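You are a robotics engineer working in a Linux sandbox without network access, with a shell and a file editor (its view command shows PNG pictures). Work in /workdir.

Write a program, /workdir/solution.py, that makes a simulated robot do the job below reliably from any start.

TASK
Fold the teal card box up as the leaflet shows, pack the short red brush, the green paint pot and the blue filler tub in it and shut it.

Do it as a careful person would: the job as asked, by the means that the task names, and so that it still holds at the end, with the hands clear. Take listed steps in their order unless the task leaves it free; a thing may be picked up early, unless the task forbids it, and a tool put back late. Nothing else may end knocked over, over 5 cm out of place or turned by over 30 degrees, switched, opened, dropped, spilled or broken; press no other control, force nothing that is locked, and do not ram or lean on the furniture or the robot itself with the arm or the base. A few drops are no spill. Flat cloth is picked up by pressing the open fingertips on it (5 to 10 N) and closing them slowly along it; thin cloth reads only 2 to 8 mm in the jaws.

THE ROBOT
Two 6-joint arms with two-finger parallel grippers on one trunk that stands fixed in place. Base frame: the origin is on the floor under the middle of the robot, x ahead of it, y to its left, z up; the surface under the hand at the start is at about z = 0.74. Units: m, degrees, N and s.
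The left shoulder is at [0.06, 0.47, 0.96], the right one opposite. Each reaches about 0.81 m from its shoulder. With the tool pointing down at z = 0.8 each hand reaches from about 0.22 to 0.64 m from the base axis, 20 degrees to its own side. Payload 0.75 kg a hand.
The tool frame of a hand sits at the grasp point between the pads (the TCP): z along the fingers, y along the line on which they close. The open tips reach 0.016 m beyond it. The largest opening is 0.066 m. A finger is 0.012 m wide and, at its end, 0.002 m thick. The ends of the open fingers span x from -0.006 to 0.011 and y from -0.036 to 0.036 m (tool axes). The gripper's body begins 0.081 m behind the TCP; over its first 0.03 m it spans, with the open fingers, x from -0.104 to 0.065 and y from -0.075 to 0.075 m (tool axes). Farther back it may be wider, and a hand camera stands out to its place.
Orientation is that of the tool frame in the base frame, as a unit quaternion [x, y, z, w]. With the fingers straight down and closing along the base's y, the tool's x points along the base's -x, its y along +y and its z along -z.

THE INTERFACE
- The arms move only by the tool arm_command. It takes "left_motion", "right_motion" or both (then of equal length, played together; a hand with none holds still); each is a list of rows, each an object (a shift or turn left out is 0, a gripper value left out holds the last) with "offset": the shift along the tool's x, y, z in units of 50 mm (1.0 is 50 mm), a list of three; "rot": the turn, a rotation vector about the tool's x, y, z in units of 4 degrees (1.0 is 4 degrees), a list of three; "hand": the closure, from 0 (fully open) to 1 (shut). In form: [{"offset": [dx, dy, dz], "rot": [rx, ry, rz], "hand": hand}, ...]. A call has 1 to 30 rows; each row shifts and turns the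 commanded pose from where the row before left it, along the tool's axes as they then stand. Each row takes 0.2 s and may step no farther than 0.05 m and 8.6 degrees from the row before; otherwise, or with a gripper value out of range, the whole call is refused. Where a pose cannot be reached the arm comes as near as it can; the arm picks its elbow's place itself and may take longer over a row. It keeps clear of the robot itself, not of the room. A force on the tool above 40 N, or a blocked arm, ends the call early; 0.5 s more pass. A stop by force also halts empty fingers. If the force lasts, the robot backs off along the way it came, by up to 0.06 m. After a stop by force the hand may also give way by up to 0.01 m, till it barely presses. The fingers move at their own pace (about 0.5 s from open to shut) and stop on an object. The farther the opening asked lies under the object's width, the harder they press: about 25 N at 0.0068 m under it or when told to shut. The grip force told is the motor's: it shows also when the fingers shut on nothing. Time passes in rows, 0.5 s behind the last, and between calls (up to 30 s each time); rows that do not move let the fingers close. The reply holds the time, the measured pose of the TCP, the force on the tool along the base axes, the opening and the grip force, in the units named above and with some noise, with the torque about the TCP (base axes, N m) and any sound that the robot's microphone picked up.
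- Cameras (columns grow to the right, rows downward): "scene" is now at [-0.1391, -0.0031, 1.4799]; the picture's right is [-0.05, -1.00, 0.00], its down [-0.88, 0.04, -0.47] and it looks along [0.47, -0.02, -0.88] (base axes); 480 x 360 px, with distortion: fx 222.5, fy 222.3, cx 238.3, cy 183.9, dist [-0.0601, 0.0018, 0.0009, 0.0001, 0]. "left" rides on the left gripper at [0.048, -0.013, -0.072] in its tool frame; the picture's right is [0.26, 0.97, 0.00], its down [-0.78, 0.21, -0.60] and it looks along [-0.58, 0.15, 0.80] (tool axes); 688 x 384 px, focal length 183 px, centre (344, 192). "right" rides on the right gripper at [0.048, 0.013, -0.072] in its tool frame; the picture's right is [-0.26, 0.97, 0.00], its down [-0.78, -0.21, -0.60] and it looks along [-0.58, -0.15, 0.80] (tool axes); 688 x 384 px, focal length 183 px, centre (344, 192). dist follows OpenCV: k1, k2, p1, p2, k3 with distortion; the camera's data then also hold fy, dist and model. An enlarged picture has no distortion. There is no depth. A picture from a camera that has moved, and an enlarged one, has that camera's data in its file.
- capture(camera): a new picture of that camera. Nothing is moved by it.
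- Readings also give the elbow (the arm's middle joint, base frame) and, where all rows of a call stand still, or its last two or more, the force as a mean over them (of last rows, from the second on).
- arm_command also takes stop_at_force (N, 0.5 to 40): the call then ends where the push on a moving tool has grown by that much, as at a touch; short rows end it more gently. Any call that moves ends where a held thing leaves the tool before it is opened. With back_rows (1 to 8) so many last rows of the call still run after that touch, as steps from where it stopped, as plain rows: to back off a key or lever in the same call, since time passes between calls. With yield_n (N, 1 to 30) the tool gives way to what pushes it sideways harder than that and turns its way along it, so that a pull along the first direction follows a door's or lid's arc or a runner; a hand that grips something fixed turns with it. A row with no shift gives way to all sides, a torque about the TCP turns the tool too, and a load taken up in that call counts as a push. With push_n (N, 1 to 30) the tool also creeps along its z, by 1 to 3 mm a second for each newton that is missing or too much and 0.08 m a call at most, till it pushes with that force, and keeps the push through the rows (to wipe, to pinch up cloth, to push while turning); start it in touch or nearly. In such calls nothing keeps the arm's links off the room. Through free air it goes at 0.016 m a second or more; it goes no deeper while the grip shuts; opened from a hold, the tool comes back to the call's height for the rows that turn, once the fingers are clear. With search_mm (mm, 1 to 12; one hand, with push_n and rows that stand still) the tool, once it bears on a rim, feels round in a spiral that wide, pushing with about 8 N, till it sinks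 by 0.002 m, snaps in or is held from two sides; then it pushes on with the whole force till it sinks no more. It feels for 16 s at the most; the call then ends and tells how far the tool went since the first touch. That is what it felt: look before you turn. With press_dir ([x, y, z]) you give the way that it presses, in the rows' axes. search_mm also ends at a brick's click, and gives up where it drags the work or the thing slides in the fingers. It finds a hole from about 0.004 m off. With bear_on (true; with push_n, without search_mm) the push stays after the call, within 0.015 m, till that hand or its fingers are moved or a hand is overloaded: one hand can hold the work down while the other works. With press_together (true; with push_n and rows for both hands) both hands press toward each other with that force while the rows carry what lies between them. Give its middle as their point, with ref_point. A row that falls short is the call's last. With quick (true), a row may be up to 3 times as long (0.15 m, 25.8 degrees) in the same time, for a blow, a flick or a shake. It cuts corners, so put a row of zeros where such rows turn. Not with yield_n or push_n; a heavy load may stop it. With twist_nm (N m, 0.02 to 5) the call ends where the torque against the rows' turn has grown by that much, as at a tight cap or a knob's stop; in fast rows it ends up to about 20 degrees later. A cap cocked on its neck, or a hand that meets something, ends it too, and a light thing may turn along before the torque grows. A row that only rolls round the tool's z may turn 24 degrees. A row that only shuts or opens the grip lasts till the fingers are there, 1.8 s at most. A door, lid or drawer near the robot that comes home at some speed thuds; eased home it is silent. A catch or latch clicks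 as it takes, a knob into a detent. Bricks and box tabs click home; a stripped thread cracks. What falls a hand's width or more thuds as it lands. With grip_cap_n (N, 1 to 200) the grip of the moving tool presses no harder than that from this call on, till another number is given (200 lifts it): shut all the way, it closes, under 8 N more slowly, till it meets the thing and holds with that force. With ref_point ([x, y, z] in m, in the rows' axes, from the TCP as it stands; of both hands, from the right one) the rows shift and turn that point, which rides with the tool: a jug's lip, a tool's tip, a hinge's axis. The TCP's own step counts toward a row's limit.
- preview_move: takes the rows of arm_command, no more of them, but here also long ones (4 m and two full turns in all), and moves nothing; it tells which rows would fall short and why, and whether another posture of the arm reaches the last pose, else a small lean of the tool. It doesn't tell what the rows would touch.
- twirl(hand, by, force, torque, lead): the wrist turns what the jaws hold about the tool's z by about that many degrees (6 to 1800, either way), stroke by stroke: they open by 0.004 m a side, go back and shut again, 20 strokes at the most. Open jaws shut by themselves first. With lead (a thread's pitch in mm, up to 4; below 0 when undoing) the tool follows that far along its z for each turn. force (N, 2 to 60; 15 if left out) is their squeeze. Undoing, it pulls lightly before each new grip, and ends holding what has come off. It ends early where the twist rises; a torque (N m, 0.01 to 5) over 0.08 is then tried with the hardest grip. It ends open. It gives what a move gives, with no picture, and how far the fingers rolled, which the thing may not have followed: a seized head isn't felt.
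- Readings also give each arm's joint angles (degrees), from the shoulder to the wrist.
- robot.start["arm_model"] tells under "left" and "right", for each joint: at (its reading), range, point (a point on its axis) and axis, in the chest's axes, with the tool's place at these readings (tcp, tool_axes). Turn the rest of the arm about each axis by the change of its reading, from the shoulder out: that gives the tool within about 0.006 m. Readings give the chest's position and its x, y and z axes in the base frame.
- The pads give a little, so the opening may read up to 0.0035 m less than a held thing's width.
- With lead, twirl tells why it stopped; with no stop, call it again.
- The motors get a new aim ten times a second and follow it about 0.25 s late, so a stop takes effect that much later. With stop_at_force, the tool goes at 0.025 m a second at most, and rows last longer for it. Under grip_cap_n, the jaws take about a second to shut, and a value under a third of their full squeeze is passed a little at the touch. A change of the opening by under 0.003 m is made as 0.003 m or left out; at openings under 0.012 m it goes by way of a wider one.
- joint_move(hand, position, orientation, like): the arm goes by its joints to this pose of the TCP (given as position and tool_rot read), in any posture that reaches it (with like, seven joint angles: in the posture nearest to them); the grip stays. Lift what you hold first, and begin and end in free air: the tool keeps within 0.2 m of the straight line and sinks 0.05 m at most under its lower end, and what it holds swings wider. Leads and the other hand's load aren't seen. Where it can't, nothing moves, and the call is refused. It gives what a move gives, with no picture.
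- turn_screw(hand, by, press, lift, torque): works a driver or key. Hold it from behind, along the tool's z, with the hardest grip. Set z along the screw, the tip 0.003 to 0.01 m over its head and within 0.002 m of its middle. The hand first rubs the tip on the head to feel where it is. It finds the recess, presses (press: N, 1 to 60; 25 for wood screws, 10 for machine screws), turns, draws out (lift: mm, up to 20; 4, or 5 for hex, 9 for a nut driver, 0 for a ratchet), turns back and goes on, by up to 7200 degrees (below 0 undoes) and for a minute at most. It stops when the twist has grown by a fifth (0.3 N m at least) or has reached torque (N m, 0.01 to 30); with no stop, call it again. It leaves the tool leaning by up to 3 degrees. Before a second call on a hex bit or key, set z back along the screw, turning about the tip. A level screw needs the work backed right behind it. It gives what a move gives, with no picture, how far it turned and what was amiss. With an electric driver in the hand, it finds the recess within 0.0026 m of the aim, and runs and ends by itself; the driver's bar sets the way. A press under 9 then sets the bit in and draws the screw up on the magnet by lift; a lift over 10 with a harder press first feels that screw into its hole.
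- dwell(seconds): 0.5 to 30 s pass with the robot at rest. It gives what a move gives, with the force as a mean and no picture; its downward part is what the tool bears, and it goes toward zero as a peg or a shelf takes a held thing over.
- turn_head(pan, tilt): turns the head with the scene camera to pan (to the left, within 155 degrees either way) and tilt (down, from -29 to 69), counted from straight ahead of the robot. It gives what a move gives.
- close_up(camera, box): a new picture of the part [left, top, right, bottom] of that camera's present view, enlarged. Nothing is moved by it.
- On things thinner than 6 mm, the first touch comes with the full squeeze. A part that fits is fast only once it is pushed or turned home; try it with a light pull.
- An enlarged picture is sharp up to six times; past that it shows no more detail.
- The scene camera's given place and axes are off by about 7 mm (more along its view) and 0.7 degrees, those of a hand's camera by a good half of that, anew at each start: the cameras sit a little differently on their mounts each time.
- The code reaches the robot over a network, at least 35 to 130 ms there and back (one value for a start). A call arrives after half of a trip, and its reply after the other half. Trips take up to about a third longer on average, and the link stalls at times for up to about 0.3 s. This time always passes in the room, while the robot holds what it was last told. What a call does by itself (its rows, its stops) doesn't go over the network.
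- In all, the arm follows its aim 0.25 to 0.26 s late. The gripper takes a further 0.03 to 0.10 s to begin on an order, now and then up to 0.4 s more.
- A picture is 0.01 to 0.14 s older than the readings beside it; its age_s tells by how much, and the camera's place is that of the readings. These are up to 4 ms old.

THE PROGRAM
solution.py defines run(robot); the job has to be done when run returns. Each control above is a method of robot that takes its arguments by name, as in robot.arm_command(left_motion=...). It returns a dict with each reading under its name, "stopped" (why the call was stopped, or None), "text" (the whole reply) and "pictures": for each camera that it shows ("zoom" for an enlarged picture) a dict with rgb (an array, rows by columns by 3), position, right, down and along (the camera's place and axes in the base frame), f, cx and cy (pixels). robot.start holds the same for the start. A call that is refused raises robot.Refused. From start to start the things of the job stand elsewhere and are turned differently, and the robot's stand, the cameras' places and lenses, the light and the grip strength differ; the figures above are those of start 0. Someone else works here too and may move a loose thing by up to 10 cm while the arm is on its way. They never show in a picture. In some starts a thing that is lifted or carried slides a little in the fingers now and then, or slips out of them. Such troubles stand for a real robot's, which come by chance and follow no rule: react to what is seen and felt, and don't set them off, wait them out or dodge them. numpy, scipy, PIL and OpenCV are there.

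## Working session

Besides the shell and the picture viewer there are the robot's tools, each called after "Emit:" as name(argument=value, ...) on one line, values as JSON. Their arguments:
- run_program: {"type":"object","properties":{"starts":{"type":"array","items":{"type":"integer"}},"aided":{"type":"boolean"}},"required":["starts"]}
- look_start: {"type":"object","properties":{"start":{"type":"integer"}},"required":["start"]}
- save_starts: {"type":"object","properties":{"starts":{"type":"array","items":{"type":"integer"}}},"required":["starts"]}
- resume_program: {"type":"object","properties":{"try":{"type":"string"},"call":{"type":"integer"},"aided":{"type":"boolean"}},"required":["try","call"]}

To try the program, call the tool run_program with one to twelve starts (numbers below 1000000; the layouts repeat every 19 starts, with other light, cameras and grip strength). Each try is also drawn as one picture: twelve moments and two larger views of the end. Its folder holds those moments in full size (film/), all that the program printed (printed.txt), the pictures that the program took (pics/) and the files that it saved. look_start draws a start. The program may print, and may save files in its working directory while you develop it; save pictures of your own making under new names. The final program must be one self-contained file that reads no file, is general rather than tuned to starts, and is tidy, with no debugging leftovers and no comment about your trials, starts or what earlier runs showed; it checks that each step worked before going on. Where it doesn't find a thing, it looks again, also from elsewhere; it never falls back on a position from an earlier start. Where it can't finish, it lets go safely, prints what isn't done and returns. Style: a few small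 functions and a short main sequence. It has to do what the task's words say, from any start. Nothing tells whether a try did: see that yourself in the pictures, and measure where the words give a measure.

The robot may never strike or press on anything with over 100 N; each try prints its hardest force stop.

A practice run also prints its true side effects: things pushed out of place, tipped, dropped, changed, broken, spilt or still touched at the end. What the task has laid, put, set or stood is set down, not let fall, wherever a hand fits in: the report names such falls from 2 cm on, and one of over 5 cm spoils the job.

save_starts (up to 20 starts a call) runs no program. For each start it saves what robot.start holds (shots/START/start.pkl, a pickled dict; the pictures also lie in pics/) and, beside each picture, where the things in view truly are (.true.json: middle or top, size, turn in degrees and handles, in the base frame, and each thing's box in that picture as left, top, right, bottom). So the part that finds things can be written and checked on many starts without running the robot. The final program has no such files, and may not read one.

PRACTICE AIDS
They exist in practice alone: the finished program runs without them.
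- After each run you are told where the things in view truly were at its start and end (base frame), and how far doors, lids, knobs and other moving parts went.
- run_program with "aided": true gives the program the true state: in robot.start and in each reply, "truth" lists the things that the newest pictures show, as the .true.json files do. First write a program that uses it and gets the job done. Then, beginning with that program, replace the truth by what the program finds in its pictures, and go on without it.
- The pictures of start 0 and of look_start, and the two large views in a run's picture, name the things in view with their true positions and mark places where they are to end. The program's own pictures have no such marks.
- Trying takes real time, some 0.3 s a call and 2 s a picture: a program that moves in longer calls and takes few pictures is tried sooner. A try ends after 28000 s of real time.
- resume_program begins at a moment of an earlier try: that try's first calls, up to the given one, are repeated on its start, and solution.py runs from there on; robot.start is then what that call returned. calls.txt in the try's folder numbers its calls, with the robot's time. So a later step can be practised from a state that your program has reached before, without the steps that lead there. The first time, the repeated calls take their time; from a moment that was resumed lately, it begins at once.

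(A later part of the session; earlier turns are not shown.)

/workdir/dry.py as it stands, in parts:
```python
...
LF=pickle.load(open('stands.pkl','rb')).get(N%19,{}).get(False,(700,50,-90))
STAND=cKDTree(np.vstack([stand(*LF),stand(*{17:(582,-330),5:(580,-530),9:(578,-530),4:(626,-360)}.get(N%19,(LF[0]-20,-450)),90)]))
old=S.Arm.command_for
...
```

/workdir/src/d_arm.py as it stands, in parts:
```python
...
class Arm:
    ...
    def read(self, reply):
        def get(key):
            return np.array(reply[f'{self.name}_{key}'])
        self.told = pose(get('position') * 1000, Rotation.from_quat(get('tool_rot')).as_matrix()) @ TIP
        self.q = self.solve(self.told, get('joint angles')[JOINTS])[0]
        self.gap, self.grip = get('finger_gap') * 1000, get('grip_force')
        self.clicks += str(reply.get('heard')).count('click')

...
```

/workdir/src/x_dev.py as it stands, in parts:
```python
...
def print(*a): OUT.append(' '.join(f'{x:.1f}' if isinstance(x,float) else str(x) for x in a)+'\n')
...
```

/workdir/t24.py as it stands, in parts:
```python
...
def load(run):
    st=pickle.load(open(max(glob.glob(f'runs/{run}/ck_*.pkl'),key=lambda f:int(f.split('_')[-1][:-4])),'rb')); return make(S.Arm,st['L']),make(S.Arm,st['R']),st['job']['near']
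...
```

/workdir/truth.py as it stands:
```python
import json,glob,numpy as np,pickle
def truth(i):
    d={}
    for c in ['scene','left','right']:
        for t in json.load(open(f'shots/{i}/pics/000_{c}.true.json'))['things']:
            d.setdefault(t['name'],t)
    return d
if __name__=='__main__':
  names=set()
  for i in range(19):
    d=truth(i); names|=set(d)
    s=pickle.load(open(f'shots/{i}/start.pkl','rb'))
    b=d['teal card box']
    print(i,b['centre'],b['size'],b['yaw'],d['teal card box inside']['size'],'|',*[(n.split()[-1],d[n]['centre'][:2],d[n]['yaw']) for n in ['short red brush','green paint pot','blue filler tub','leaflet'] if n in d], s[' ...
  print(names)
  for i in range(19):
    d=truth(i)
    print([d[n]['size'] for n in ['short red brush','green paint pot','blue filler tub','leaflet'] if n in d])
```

```bash
cd /workdir && python3 - <<'E'
import glob,re,numpy as np,collections
np.set_printoptions(precision=1,suppress=True,linewidth=200)
for f in sorted(glob.glob('runs/0[67][068]*/out.txt')):
    s=open(f).read()
    if not re.search(r'06[68]|070',f): continue
    h=[float(x) for x in re.findall(r'pin height (-?[\d.]+)',s)]
    print(f.split('/')[1],'pins',np.array(h).round().astype(int), 'mounts',len(re.findall('left mount',s)),len(re.findall('right mount',s)))
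E
```

```text
066_start127 pins [ 0  3  1  1  1  1  0  1  0  0  1  0  0  1 -1  1  1] mounts 3 2
066_start141 pins [0 2 1 1 1 0 1 1 1 0 0 1 0 0 1 0 0 0 1 1 1 1 1] mounts 3 2
066_start142 pins [ 0 -2  0  0  0  1  1  1  1  0  1  0] mounts 4 2
066_start150 pins [0 5 1 1 1 0 0 0 1 1 1 1] mounts 4 2
066_start151 pins [ 6 -2  1  1  1  1  1  1  1  1  1] mounts 3 3
066_start152 pins [-1 -2  1  1  1  0  0  0  1  1  1] mounts 4 1
066_start153 pins [-5 -6  0  0  0  0  0  0  0  0  0] mounts 3 4
066_start154 pins [ 0 -1  1  1  1  1  1  1  1  0  1] mounts 1 3
066_start155 pins [1 0 0 1 0 0 0 0 0 0 0 1 0 0 0 0] mounts 2 2
066_start156 pins [0 1 0 0 1 1 1 1 1 0 0 0] mounts 3 2
066_start157 pins [-1  3  1  1  1  1  1  0  0  1  0  0  0] mounts 4 1
066_start79 pins [1 0 0 0 1 1 0 0 0 0 1 1 1] mounts 2 2
068_start127 pins [0 3 1 1 1 1 1 1 1 0 0 1] mounts 3 2
068_start141 pins [0 1 1 1 1 1 0 0 0 1 1 1] mounts 3 2
068_start144 pins [ 1 -2  1  1  1  0  0  0  1  1  1] mounts 1 2
068_start145 pins [-1  3  1  1  2  0  0  0  1  2  1] mounts 4 2
068_start146 pins [-1  0  1  1  1  0  0  0  1  1  1] mounts 3 2
068_start147 pins [-1 -1  1  1  0  0  0  0  0  0  0] mounts 2 2
068_start148 pins [-2 -1  1  1  1  0  0  0  1  1  1] mounts 1 2
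068_start150 pins [0 5 1 1 1 1 0 1 1 1 1] mounts 4 2
068_start153 pins [ 1 -5  1  1  1  0  0  0  0  1  0] mounts 3 2
068_start155 pins [0 0 0 1 0 0 0 0 1 1 1] mounts 2 2
068_start156 pins [0 2 0 1 1 1 1 0 1 1 1] mounts 3 2
068_start157 pins [] mounts 2 1
070_start200 pins [ 0 13 14 14 15  0  0  0] mounts 8 2
070_start206 pins [ 0  0 -1  0  1  1  2  0  0  0  1  2  1  1  1  2  2] mounts 2 2
070_start207 pins [ 1 -5  1  1  2  0  0  1  1  2  2] mounts 4 2
```

```bash
cd /workdir && sed -i 's/17:(582,-330)/17:(576,-330)/; s/5:(580,-530),9:(578,-530)/5:(576,-530),9:(576,-530)/' dry.py && (./dry.py 17 & ./dry.py 4; wait) | grep -v 'pin height' | cut -c1-200; python3 -c "
import pickle;print(pickle.load(open('stands.pkl','rb')))"
```

```text
##### 17
  !! right clear_hands:756/bearings:78/get_ready:1395 reach=5 q [ 12. -16. 130.   0.  67.  12.]
  !! right travel:632/pry:1031/break_in:1043 leaflet=5[ 520. -236.  989.] q [ 39.  45.  75.   7.  67. -61.]
  !! left pry:1032/break_in:1043 leaflet=13[ 526. -210.  838.] q [ 59.  48.  80.  39.  30. -67.]
  !! left sweep:1084 leaflet=13[ 517. -187.  994.] q [ 59.  48.  80.  39.  30. -67.]
  !! right go:619/sweep:1085 leaflet=4[ 511. -193. 1005.] q [ 34.  37.  84.  28.  67. -61.]
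  !! right clear_hands:756/fold:1423 leaflet=14[ 511. -175. 1005.] q [ 12. -16. 130.   0.  67.  12.]
  !! left pry:1032/break_in:1043 platform=14 q [ 45.  54.  69.  39.  42. -76.]
== 8 folding the back ears in t 410.0
  !! right travel:632/fold_ear:1102 leaflet=3[ 529. -163.  973.] q [ 42.  50.  70.  17.  55. -57.]
  !! right travel:632/pry:1031/break_in:1043 leaflet=8[ 514. -205. 1000.] q [ 36.  42.  82.   6.  64. -69.]
  !! left pry:1032/break_in:1043 leaflet=7[ 522. -210.  821.] q [ 60.  56.  65.  31.  33. -53.]
  !! right go:619/sweep:1067 leaflet=11[ 524. -210.  829.] q [ 31.  39.  93.  25.  49. -75.]
  !! left sweep:1068 leaflet=11[ 522. -210.  821.] q [ 60.  56.  65.  31.  33. -53.]
  !! left sweep:1084 leaflet=11[ 517. -217.  994.] q [ 60.  56.  65.  31.  33. -53.]
  !! right go:619/sweep:1085 leaflet=2[ 511. -223. 1005.] q [ 30.  35.  89.  25.  62. -71.]
  !! right clear_hands:756/fold:1423 leaflet=8[ 520. -248.  989.] q [ 12. -16. 130.   0.  67.  12.]
  !! right clear_hands:756/done:1421/fold:1423 leaflet=12[ 511. -211. 1005.] q [ 12. -16. 130.   0.  67.  12.]
  !! left pry:1032/break_in:1043 platform=15 J5=8 q [ 54.  62.  52.  29.  42. -54.]
  !! left break_in:1045 J5=12 q [ 54.  62.  52.  29.  42. -54.]
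  !! left break_in:1050 J5=12 q [ 54.  62.  52.  29.  42. -54.]
  !! left pry:1032/break_in:1043 leaflet=2[ 536. -210.  857.] q [ 53.  60.  56.  26.  43. -53.]
  !! left break_in:1045 leaflet=2[ 539. -210.  865.] q [ 53.  60.  56.  26.  43. -53.]
  !! left break_in:1050 leaflet=2[ 539. -210.  865.] q [ 53.  60.  56.  26.  43. -53.]
  !! left break_in:1055 leaflet=2[ 526. -210.  838.] q [ 53.  60.  56.  26.  43. -53.]
  !! right go:619/sweep:1067 leaflet=13[ 531. -210.  854.] q [ 35.  30. 109.  11.  37.  26.]
  !! left go:619/carry:1291/carry:87 thing=3green pot q [ 35.  28. 115.   0.  38.  35.]
 time 942
##### 4
  !! left pry:1032/break_in:1043 platform=14 q [ 45.  54.  69.  39.  42. -76.]
  !! left pry:1032/break_in:1043 platform=15 J5=8 q [ 54.  62.  52.  29.  42. -54.]
  !! left break_in:1045 J5=12 q [ 54.  62.  52.  29.  42. -54.]
  !! left break_in:1050 J5=13 q [ 54.  62.  52.  29.  42. -54.]
 time 950
{0: {False: (644, 89, -90.0)}, 2: {False: (651, 3, -98.0), True: (626, -480, 90.0)}, 5: {False: (606, -36, -91.0)}, 9: {False: (592, -37, -91.0)}, 11: {False: (621, 101, -85.0)}, 13: {False: (628, 66, -84.0)}, 15: {True: (626, -480, 90.0), False: (658, 19, -93.0)}, 16: {False: (644, 6, -85.0)}, 17: {False: (592, 241, -86.0)}, 18: {False: (633, 82, -88.0)}, 3: {False: (743, 87, -82.0)}, 6: {False: (693, 2, -86.0)}, 7: {False: (619, 25, -87.0)}, 8: {False: (694, 202, -88.0)}, 14: {False: (703, 71, -88.0)}, 4: {False: (629, 122, -81.0)}}
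```

```bash
cd /workdir && cat > t32.py <<'E'
import pickle,glob,re,cv2,numpy as np,importlib.machinery as M
V=M.SourceFileLoader('v','./v').load_module()
T=[]
for run in ['068_start127','068_start145','068_start150','068_start157','068_start153','070_start206']:
    res=re.findall(r'(left|right) mount \[([^\]]*)\] \[([^\]]*)\]',open(f'runs/{run}/out.txt').read())
    pics=[(l,f) for l,f in V.pictures('runs/'+run) if l[1]=='close_up' and l[2]['camera']!='scene']
    k=0
    for (l,f),r in zip(pics,res):
        if max(abs(float(x)) for x in r[2].split())>7 and k<2:
            i=cv2.resize(cv2.imread(f),(344,192)); cv2.putText(i,f'{run[9:]} {l[0]} {r[0]}',(4,16),0,.5,(0,255,255),1); T.append(i); k+=1
while len(T)%4: T.append(T[0]*0)
cv2.imwrite('pics/m.png',np.vstack([np.hstack(T[i:i+4]) for i in range(0,len(T),4)]))
E
python3 t32.py
```

```text
(no output)
```

View /workdir/pics/m.png

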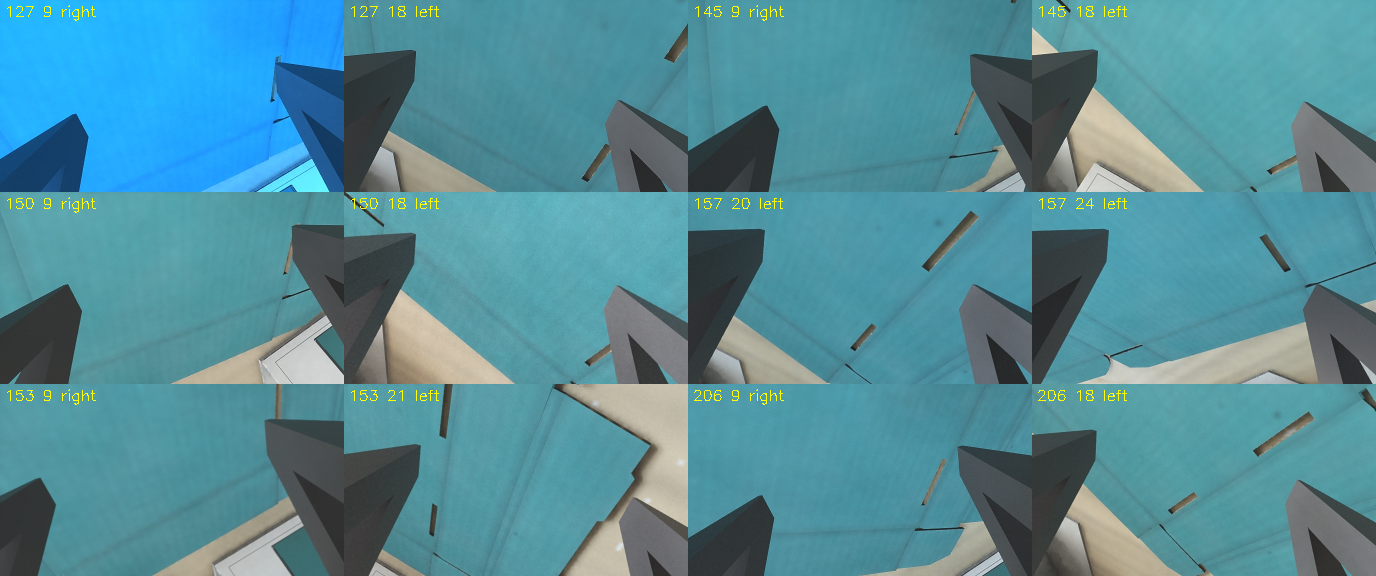

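```bash
cd /workdir && wc -l src/* && cat src/d_arm.py
```

```text
  119 src/a_geo.py
  119 src/b_box.py
  251 src/c_vis.py
  249 src/d_arm.py
  150 src/e_look.py
  418 src/f_ops.py
  223 src/g_job.py
  106 src/x_dev.py
 1635 total
# ---------------------------------------------------------------- arms

TIP = pose((2.5, 0, 16))
DOWN = aim((0, 0, 0), -Z, Y)
JOINTS = [0, 1, 3, 4, 5, 6]
STIFFNESS = np.array([1.35, 4.7, 3.5, 0.55, 2.1, 0.4])


class Step:
    """A pose of the fingertips, the opening, the force exerted at a point of the hand, and a twist (N mm)."""

    def __init__(self, T, gap=None, force=(0, 0, 0), at=(0, 0, 0), twist=(0, 0, 0)):
        self.T, self.gap = T, gap
        self.force, self.at, self.twist = np.array([force, at, twist], float)


class Arm:
    """An arm with a model of its soft joints and of how far their readings are off."""

    def __init__(self, robot, name):
        self.robot, self.name, self.side = robot, name, 1 if name == 'left' else -1
        model, chest = robot.start['arm_model'][name], np.array(robot.start['chest position'])
        self.at, self.range = np.array(model['at'])[JOINTS], np.array(model['range'])[JOINTS]
        self.points, self.axes = (np.array(model['point'])[JOINTS] + chest) * 1000, unit(np.array(model['axis'])[JOINTS])
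        self.home = pose((model['tcp'] + chest) * 1000, orthonormal(np.array(model['tool_axes']).T)) @ TIP
        self.error, self.lead, self.views, self.clicks = np.zeros(12), np.zeros(6), [], 0
        self.read(robot.start)
        self.aimed = self.q
        self.lose_command()
        self.mount, self.mount_found, self.gains = inv(self.told) @ Picture(robot.start['pictures'][name]).T, False, 1

    def chain(self, q):
        T, points, axes = np.eye(4), [], []
        for point, axis, angle in zip(self.points, self.axes, q - self.at):
            points.append(apply(T, point))
            axes.append(T[:3, :3] @ axis)
            T = T @ about(point, axis, angle)
        return T @ self.home, np.array(points), np.array(axes)

    def solve(self, T, q):
        for _ in range(40):
            F, points, axes = self.chain(q)
            e = difference(F, T) * [1, 1, 1, 3, 3, 3]
            if np.linalg.norm(e) < 0.02:
                break
            J = np.vstack([np.cross(axes, F[:3, 3] - points).T * np.pi / 180, 3 * axes.T])
            step = np.linalg.solve(J.T @ J + 1e-3 * np.eye(6), J.T @ e)
            q = np.clip(q + step / max(1, abs(step).max() / 20), *self.range.T)
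        return q, np.linalg.norm(e)

    def base(self, error):
        return about(np.array([350.0, 0, TABLE]), np.r_[error[9:11], 0], 1) @ pose(error[6:9])

    def true_pose(self, q, error=None):
        error = self.error if error is None else error
        return self.base(error) @ self.chain(q + error[:6])[0]

    def joints_for(self, T, q):
        q, miss = self.solve(inv(self.base(self.error)) @ T, q + self.error[:6])
        if miss > 1:
            raise Trouble(f'the {self.name} hand cannot reach {T[:3, 3].round()}')
        return q - self.error[:6]

    def posture(self, T):
        """Joints for a pose, with the elbow up and the wrist bent down."""
        swing = -self.side * heading(T[:3, 3] - 216 * T[:3, 2] - self.points[0])
        roll = (swing + self.side * (heading(T[:3, 1]) - 90) + 180) % 360 - 180
        return self.joints_for(T, np.array([swing, 15, 85, 0, 75, roll]))

    def overreach(self, T):
        """How much farther from the shoulder than is good a pose puts the wrist."""
        return max(0, np.linalg.norm(T[:3, 3] - 216 * T[:3, 2] - self.points[1]) - 580)

    def read(self, reply):
        def get(key):
            return np.array(reply[f'{self.name}_{key}'])
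        self.told = pose(get('position') * 1000, Rotation.from_quat(get('tool_rot')).as_matrix()) @ TIP
        self.q = self.solve(self.told, get('joint angles')[JOINTS])[0]
        self.gap, self.grip = get('finger_gap') * 1000, get('grip_force')
        self.clicks += str(reply.get('heard')).count('click')

    def lose_command(self):
        """Estimate the commanded pose, which a stop leaves unknown."""
        self.command, self.drift = self.chain(self.q - 0.85 * self.slack(self.q)[0])[0], np.inf

    @property
    def T(self):
        return self.true_pose(self.q)

    @property
    def goal(self):
        return self.true_pose(self.aimed)

    def slack(self, q):
        """How far each joint sags under the arm's weight, and how far it trails for friction."""
        F, p, axes = self.chain(q)
        hand = F[:3, 3] - 130 * F[:3, 2]

        def lever(j, point):
            return np.cross(point - p[j], -Z) @ axes[j] / 100
        shoulder = 0.8 * lever(1, (p[1] + p[2]) / 2) + 0.8 * lever(1, (p[2] + p[4]) / 2) + lever(1, hand)
        sag = np.array([0, 0.07 + 0.137 * shoulder, 0.4, 0.6 * lever(3, hand), 0.06 + 0.43 * lever(4, hand), 0])
        return sag, np.array([0.33, 0.2 + 0.06 * abs(shoulder), 0.48, 0.25, 0.2, 0.35])

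    def command_for(self, step):
        """The pose to ask for, so that the soft joints come to the step's pose and exert its force."""
        q = self.joints_for(step.T, self.aimed)
        self.lead, self.aimed = np.clip(self.lead + (q - self.aimed) * 12, -1, 1), q
        sag, play = self.slack(q)
        F, points, axes = self.chain(q)
        torque = (np.cross(axes, apply(F, step.at) - points) @ step.force + axes @ step.twist) / 1000
        return self.chain(np.clip(q - sag + play * self.lead + torque / STIFFNESS, *self.range.T))[0]

    def rows_to(self, command, gap, count):
        start, rows = self.command @ inv(TIP), []
        poses = [between(start, command @ inv(TIP), i / count) for i in range(count + 1)]
        for A, B in zip(poses, poses[1:]):
            shift = inv(A) @ B
            rows.append({'offset': list(shift[:3, 3] / 50), 'rot': list(rotvec(shift[:3, :3]) / 4)})
            if gap is not None:
                rows[-1]['hand'] = float(np.clip(1 - gap / 66, 0, 1))
        self.command, self.drift = command, self.drift + count
        return rows

    def follow(self, steps):
        play({self: steps})

    def go(self, *poses, gap=None, step=25):
        poses = [self.goal, *poses]
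        self.follow([Step(T, gap) for A, B in zip(poses, poses[1:]) for T in line(A, B, step)])

    def route(self, T, gap=None, height=75):
        """Up to a height over the table, across by the joints, and down to the pose."""
        def lifted(P):
            return raised(P, max(0, TABLE + height - P[2, 3]))
        up, over = lifted(self.goal), lifted(T)
        start, end = self.joints_for(up, self.aimed), self.posture(over)
        count = int(max(abs(end - start).max() / 7, distance(up, over) / 35)) + 2
        across = [lifted(self.true_pose(q)) for q in np.linspace(start, end, count)[1:]]
        return [Step(P) for P in line(self.goal, up, 20)] + [Step(P, gap) for P in across + line(over, T, 20)]

    def travel(self, T, gap=None, height=75):
        self.follow(self.route(T, gap, height))

    def way_out(self):
        """Stop pressing, open a little, and back out along the fingers."""
        return [Step(self.goal, max(self.gap, 30))] * 3 + [Step(self.goal @ pose(-h * Z)) for h in (4, 12, 25, 45)]

    def withdraw(self):
        self.follow(self.way_out())

    def jump(self, T):
        """Go to a pose by the joints, after which the commanded pose is known again."""
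        q = self.posture(T)
        tcp = self.chain(q)[0] @ inv(TIP)
        self.read(self.robot.joint_move(hand=self.name, position=list(tcp[:3, 3] / 1000), like=list(np.insert(q, 2, 0)),
                                        orientation=list(Rotation.from_matrix(tcp[:3, :3]).as_quat())))
        self.aimed, self.command, self.drift = q, tcp @ TIP, 0

    def picture(self):
        pic = Picture(self.robot.capture(camera=self.name)['pictures'][self.name], self.gains)
        pic.T = self.T @ self.mount
        return pic

    def find_mount(self):
        """Correct the hand camera's colours by the card, and its place by the corners of the fingertips seen against it."""
        data = self.robot.close_up(camera=self.name, box=[244, 110, 444, 222])['pictures']['zoom']
        self.gains = TEAL / np.median(data['rgb'][:, 280:400], (0, 1))
        pic = Picture(data, self.gains)
        teal, green = pic.teal, pic.rgb[..., 1]
        dark = (teal < 0.55 * np.median(teal[:, 280:400])) & (green < 0.85 * np.median(green[:, 280:400]))
        labels = cv2.connectedComponents(cv2.morphologyEx(dark.astype(np.uint8), cv2.MORPH_OPEN, np.ones((3, 3))))[1]
        corners, found = np.array([[x, y * self.gap / 2, 0] for y in (-1, 1) for x in (5, -5)]), []
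        for sign in -1, 1:
            column, row = pic.pixel(np.array([0, sign * (self.gap / 2 + 2), -14]), self.mount).astype(int).clip(30)
            patch = labels[row - 30:row + 30, column - 30:column + 30]
            if not patch.any():
                return
            points = np.argwhere(labels == np.bincount(patch[patch > 0]).argmax())[:, ::-1]
            for across, down in ((1, -0.7), (1, 0.28)) if sign != self.side else ((0.5, -0.8), (1, -0.15)):
                reach = points @ unit([-sign * across, down])
                found.append(points[reach > reach.max() - 0.7].mean(0))
        fit = least_squares(lambda x: (pic.pixel(corners, pose(x) @ self.mount) - found).ravel(), np.zeros(3), loss='soft_l1')
        print(self.name, 'mount', fit.x.round(1), fit.fun.round(1))  #dev
        if abs(fit.fun).max() < 7 and np.linalg.norm(fit.x) < 14:
            self.mount, self.mount_found = pose(fit.x) @ self.mount, True

    def calibrate(self, blank):
        """Learn where the hand truly is from its camera's view of the flat blank."""
        pic = self.picture()
        fit = locate_camera(pic, pic.T, blank, (30, 20, 12, 8, 5, 3, 2, 2))
        if fit:
            spread = np.linalg.inv(fit[1]) * 6 + np.diag([0.4, 0.4, 0.4, 0.15, 0.15, 0.15]) ** 2
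            self.views.append((self.q, fit[0], np.linalg.cholesky(np.linalg.inv(spread)).T))
            before = difference(self.T, fit[0] @ inv(self.mount))  #dev
            self.refit()
            print(self.name, 'view', fit[2], before.round(1), difference(self.T, fit[0] @ inv(self.mount)).round(1))  #dev
        else: print(self.name, 'view FAILED')  #dev

    def refit(self):
        """Fit the joints' errors and the base's to the views, leaving out those that disagree with the rest."""
        prior = np.array([1.5, 1, 1, 2.5, 2.5, 2.5, 10, 10, 10, 0.5, 0.5, 1])

        def miss(error):
            out = [error / prior]
            for q, camera, weight in self.views:
                D = inv(self.true_pose(q, error) @ self.mount) @ camera
                out.append(weight @ np.r_[D[:3, 3], rotvec(D[:3, :3])])
            return np.concatenate(out)
        self.error = least_squares(miss, np.zeros(12), loss='soft_l1', f_scale=2).x
        gaps = [distance(self.true_pose(q) @ self.mount, camera) for q, camera, _ in self.views]
        if max(gaps, default=0) > 7:
            print('DROPPED view', gaps)  #dev
            del self.views[np.argmax(gaps)]
            self.refit()


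def play(paths):
    """Take one arm or both through their steps, in time with each other."""
    arms, before, length = list(paths), [arm.aimed for arm in paths], max(map(len, paths.values()), default=0)
    try:
        todo = [[(arm.command_for(step), step.gap) for arm, step in zip(arms, steps)]
                for steps in zip(*(path + path[-1:] * (length - len(path)) for path in paths.values()))]
    except Trouble:
        for arm, q in zip(arms, before):
            arm.aimed = q
        raise
    while todo:
        rows, done = [], []
        for i, targets in enumerate(todo):
            count = max(len(line(arm.command @ inv(TIP), T @ inv(TIP), 48, 8.4)) for arm, (T, _) in zip(arms, targets))
            if rows and len(rows) + count > 30:
                break
            rows += zip(*(arm.rows_to(T, gap, count) for arm, (T, gap) in zip(arms, targets)))
            done += [i + 1] * count
        reply = arms[0].robot.arm_command(**{f'{arm.name}_motion': list(part) for arm, part in zip(arms, zip(*rows))})
        short = max(map(float, re.findall(r'short by ([\d.]+) m', reply['text'])), default=0)
        stop = reply['stopped'] or 'out of reach' * (short > 0.02)
        for arm in arms:
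            arm.read(reply)
            arm.drift += 1e5 * short
            if stop:
                arm.lose_command()
        if stop and 'left the tool' not in stop:
            for arm in arms:
                arm.aimed = arm.q
            raise Trouble(f'a move fell short: {stop}')
        todo = todo[done[int(stop.split()[3]) - 1] - 1 if stop else done[-1]:]
```

```bash
cd /workdir && cat src/e_look.py && cat t32.py
```

```text
# ---------------------------------------------------------------- the workplace

class Workplace:
    """The two arms, and what the cameras have shown of the table, the box and the things."""

    def __init__(self, robot):
        self.robot, self.L, self.R = robot, Arm(robot, 'left'), Arm(robot, 'right')
        self.box, self.things, self.correction = Box(on_table(400, -100)), things(), np.eye(4)
        self.gains, self.wide, self.near, self.left = white_balance(Picture(robot.start['pictures']['scene'])), None, None, None

    def clear_hands(self):
        rest = {arm: pose((300, arm.side * 420, TABLE + 190)) @ DOWN for arm in (self.L, self.R)}
        for _ in range(3):
            away = [arm for arm in rest if distance(arm.goal, rest[arm]) > 30]
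            with suppress(Trouble):
                play({arm: arm.way_out() for arm in away if arm.goal[2, 3] < TABLE + 45 or self.box.angle['lid'] > 20})
            with suppress(Trouble):
                play({arm: arm.route(rest[arm], height=120) for arm in away})
        if self.L.drift + self.R.drift > 300:
            for arm in rest:
                arm.jump(rest[arm])

    def ensure(self, what, act, done, tries=5):
        """Do a step, take the hands away and check it; try again if it didn't come off."""
        for _ in range(tries):
            try:
                act()
            except (Trouble, self.robot.Refused) as trouble:
                print(f'{what}: {trouble}')
            with suppress(Trouble, self.robot.Refused):
                self.clear_hands()
                if done():
                    return
        raise Trouble(what)

    def view(self, points, margin):
        """An enlarged picture of the part of the scene that holds the points."""
        p = self.wide.pixel(points)
        middle, half = (p.max(0) + p.min(0)) / 2, max((np.ptp(p, axis=0) + 2 * margin) / [8, 6]) * np.array([4, 3])
        corners = np.clip([middle - half, middle + half], 0, self.wide.teal.shape[::-1])
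        reply = self.robot.close_up(camera='scene', box=[int(c) for c in corners.ravel()])
        return Picture(reply['pictures']['zoom'], self.gains, self.correction)

    def survey(self, swing):
        for pan, tilt in (0, 58), (-25, 58), (25, 58), (0, 42):
            self.robot.turn_head(pan=pan, tilt=tilt)
            self.wide = Picture(self.robot.capture(camera='scene')['pictures']['scene'], self.gains, self.correction)
            if locate_box(self.wide, self.box, 300, swing):
                return
        raise Trouble('finding the box')

    def look(self, reach=120):
        """See where the box is now, within a reach of where it should be."""
        for margin in 12, 40, 12:
            before, pic = self.box.T, self.view(np.vstack(self.box.outlines(self.wide.T[:3, 3])), margin)
            if locate_box(pic, self.box, reach, reach // 4) and distance(before, self.box.T) < 40:
                self.seen(before)  #dev
                return pic
        raise Trouble('seeing the box')

    def glance(self, reach=20):
        """Correct the place of the box while a hand holds it, if enough of it shows."""
        before = self.box.T  #dev
        pic = self.view(np.vstack(self.box.outlines(self.wide.T[:3, 3])), 12)
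        locate_box(pic, self.box, reach, reach // 4)
        self.seen(before)  #dev
        return pic

    def inspect(self, *names):
        """Find the box with the hands clear and measure some creases; returns the first one's angle."""
        try:
            pic = self.look()
        except Trouble:
            self.survey(39)
            pic = self.look()
        for name in names:
            measure(pic, self.box, name, np.arange(-51 if 'ear' in name.split() else 0, self.box.angle[name] + 40, 3))
        locate_box(pic, self.box, 12, 3)
        for name in names:
            measure(pic, self.box, name, self.box.angle[name] + np.arange(-6, 7), 0)
        self.measured(names)  #dev
        return self.box.angle[names[0]]

    def inspect_lid(self):
        """Find the box however far its lid has sprung open; returns how far the lid has come round."""
        boxes = [self.box.with_lid(*angles) for angles in ((0, 0), (22, 0), (44, 0), (45, 18), (68, 40), (90, 62), (90, 91))]
        pic = self.view(np.vstack([P for box in boxes for P in box.outlines(self.wide.T[:3, 3])]), 15)
        fits = [(measure(pic, box, 'back wall', box.angle['back wall'] + np.arange(-12, 13, 4), 0), box)
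                for box in boxes if locate_box(pic, box, 120, 30)]
        self.box = max(fits, key=lambda fit: fit[0], default=(0, self.box))[1]
        return self.inspect('lid', 'back wall', 'lid') + self.box.angle['back wall']

    def find(self, *wanted):
        """Look for things with the head's camera and, if need be, with the left hand's from several places."""
        pic = self.view([(self.near + x, y, TABLE) for x in (0, 400) for y in (-130, self.left)], 8)
        for thing in wanted:
            T = thing.find(pic, (self.near + 100, 170), 300)
            for y in 300, 150, 0:
                if T is None:
                    self.L.travel(pose((self.near + 80, y, TABLE + 200)) @ DOWN, 66, height=200)
                    T = thing.find(self.L.picture(), (self.near + 100, 170), 300)
            self.clear_hands()
            if T is None:
                raise Trouble(f'finding the {thing.name}')
            thing.T = T
            self.found(thing)  #dev

    def get_bearings(self):
        """Find the box and the table's edges, and level the head's camera by the flat blank."""
        self.clear_hands()
        self.survey(180)
        pic = self.look()
        fit = locate_camera(pic, pic.T, self.box, (5, 3, 2, 2))
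        if fit:
            self.correction = inv(pic.T) @ fit[0]
            self.wide.T = self.wide.T @ self.correction
        self.near, self.left = table_edges(self.wide)
        print('correction', difference(np.eye(4), self.correction), 'edges', self.near, self.left)  #dev

    def recentre(self):
        """Shift the frame of the head's camera onto the robot's, by what both arms make of the difference."""
        shift = pose((*-(self.L.error[6:8] + self.R.error[6:8]) / 2, 0))
        self.correction = self.correction @ inv(self.wide.T) @ shift @ self.wide.T
        self.wide.T, self.box.T = shift @ self.wide.T, shift @ self.box.T
        self.near, self.left = self.near + shift[0, 3], self.left + shift[1, 3]
        self.gauge = self.gauge if self.gauge is None else self.gauge @ inv(shift)  #dev
        print('recentred', shift[:2, 3], 'edges', self.near, self.left, self.gauge is None or apply(self.gauge, (370, 0, 740)) - (370, 0, 740))  #dev
        for arm in self.L, self.R:
            arm.views = [(q, shift @ camera, weight) for q, camera, weight in arm.views]
            arm.refit()

    def calibrate(self, views, enough):
        """Hold each hand over the flat blank in several postures, until it has enough good views."""
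        for arm in self.R, self.L:
            for u, v, z, lean, nod, yaw in views:
                T = pose(apply(self.box.T, (u, arm.side * v, z)), turn((-arm.side * lean, -nod, 0), 1) @ turn(Z, yaw)) @ DOWN
                while arm.overreach(T):
                    T = pose(10 * unit(arm.points[1] - T[:3, 3]) * [1, 1, 0]) @ T
                arm.travel(T, 66, height=90)
                self.look()
                if not arm.mount_found:
                    arm.find_mount()
                arm.calibrate(self.box)
                if len(arm.views) >= enough:
                    break
            print(arm.name, 'error', arm.error)  #dev
            self.clear_hands()
        self.recentre()


import pickle,glob,re,cv2,numpy as np,importlib.machinery as M
V=M.SourceFileLoader('v','./v').load_module()
T=[]
for run in ['068_start127','068_start145','068_start150','068_start157','068_start153','070_start206']:
    res=re.findall(r'(left|right) mount \[([^\]]*)\] \[([^\]]*)\]',open(f'runs/{run}/out.txt').read())
    pics=[(l,f) for l,f in V.pictures('runs/'+run) if l[1]=='close_up' and l[2]['camera']!='scene']
    k=0
    for (l,f),r in zip(pics,res):
        if max(abs(float(x)) for x in r[2].split())>7 and k<2:
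            i=cv2.resize(cv2.imread(f),(344,192)); cv2.putText(i,f'{run[9:]} {l[0]} {r[0]}',(4,16),0,.5,(0,255,255),1); T.append(i); k+=1
while len(T)%4: T.append(T[0]*0)
cv2.imwrite('pics/m.png',np.vstack([np.hstack(T[i:i+4]) for i in range(0,len(T),4)]))
```

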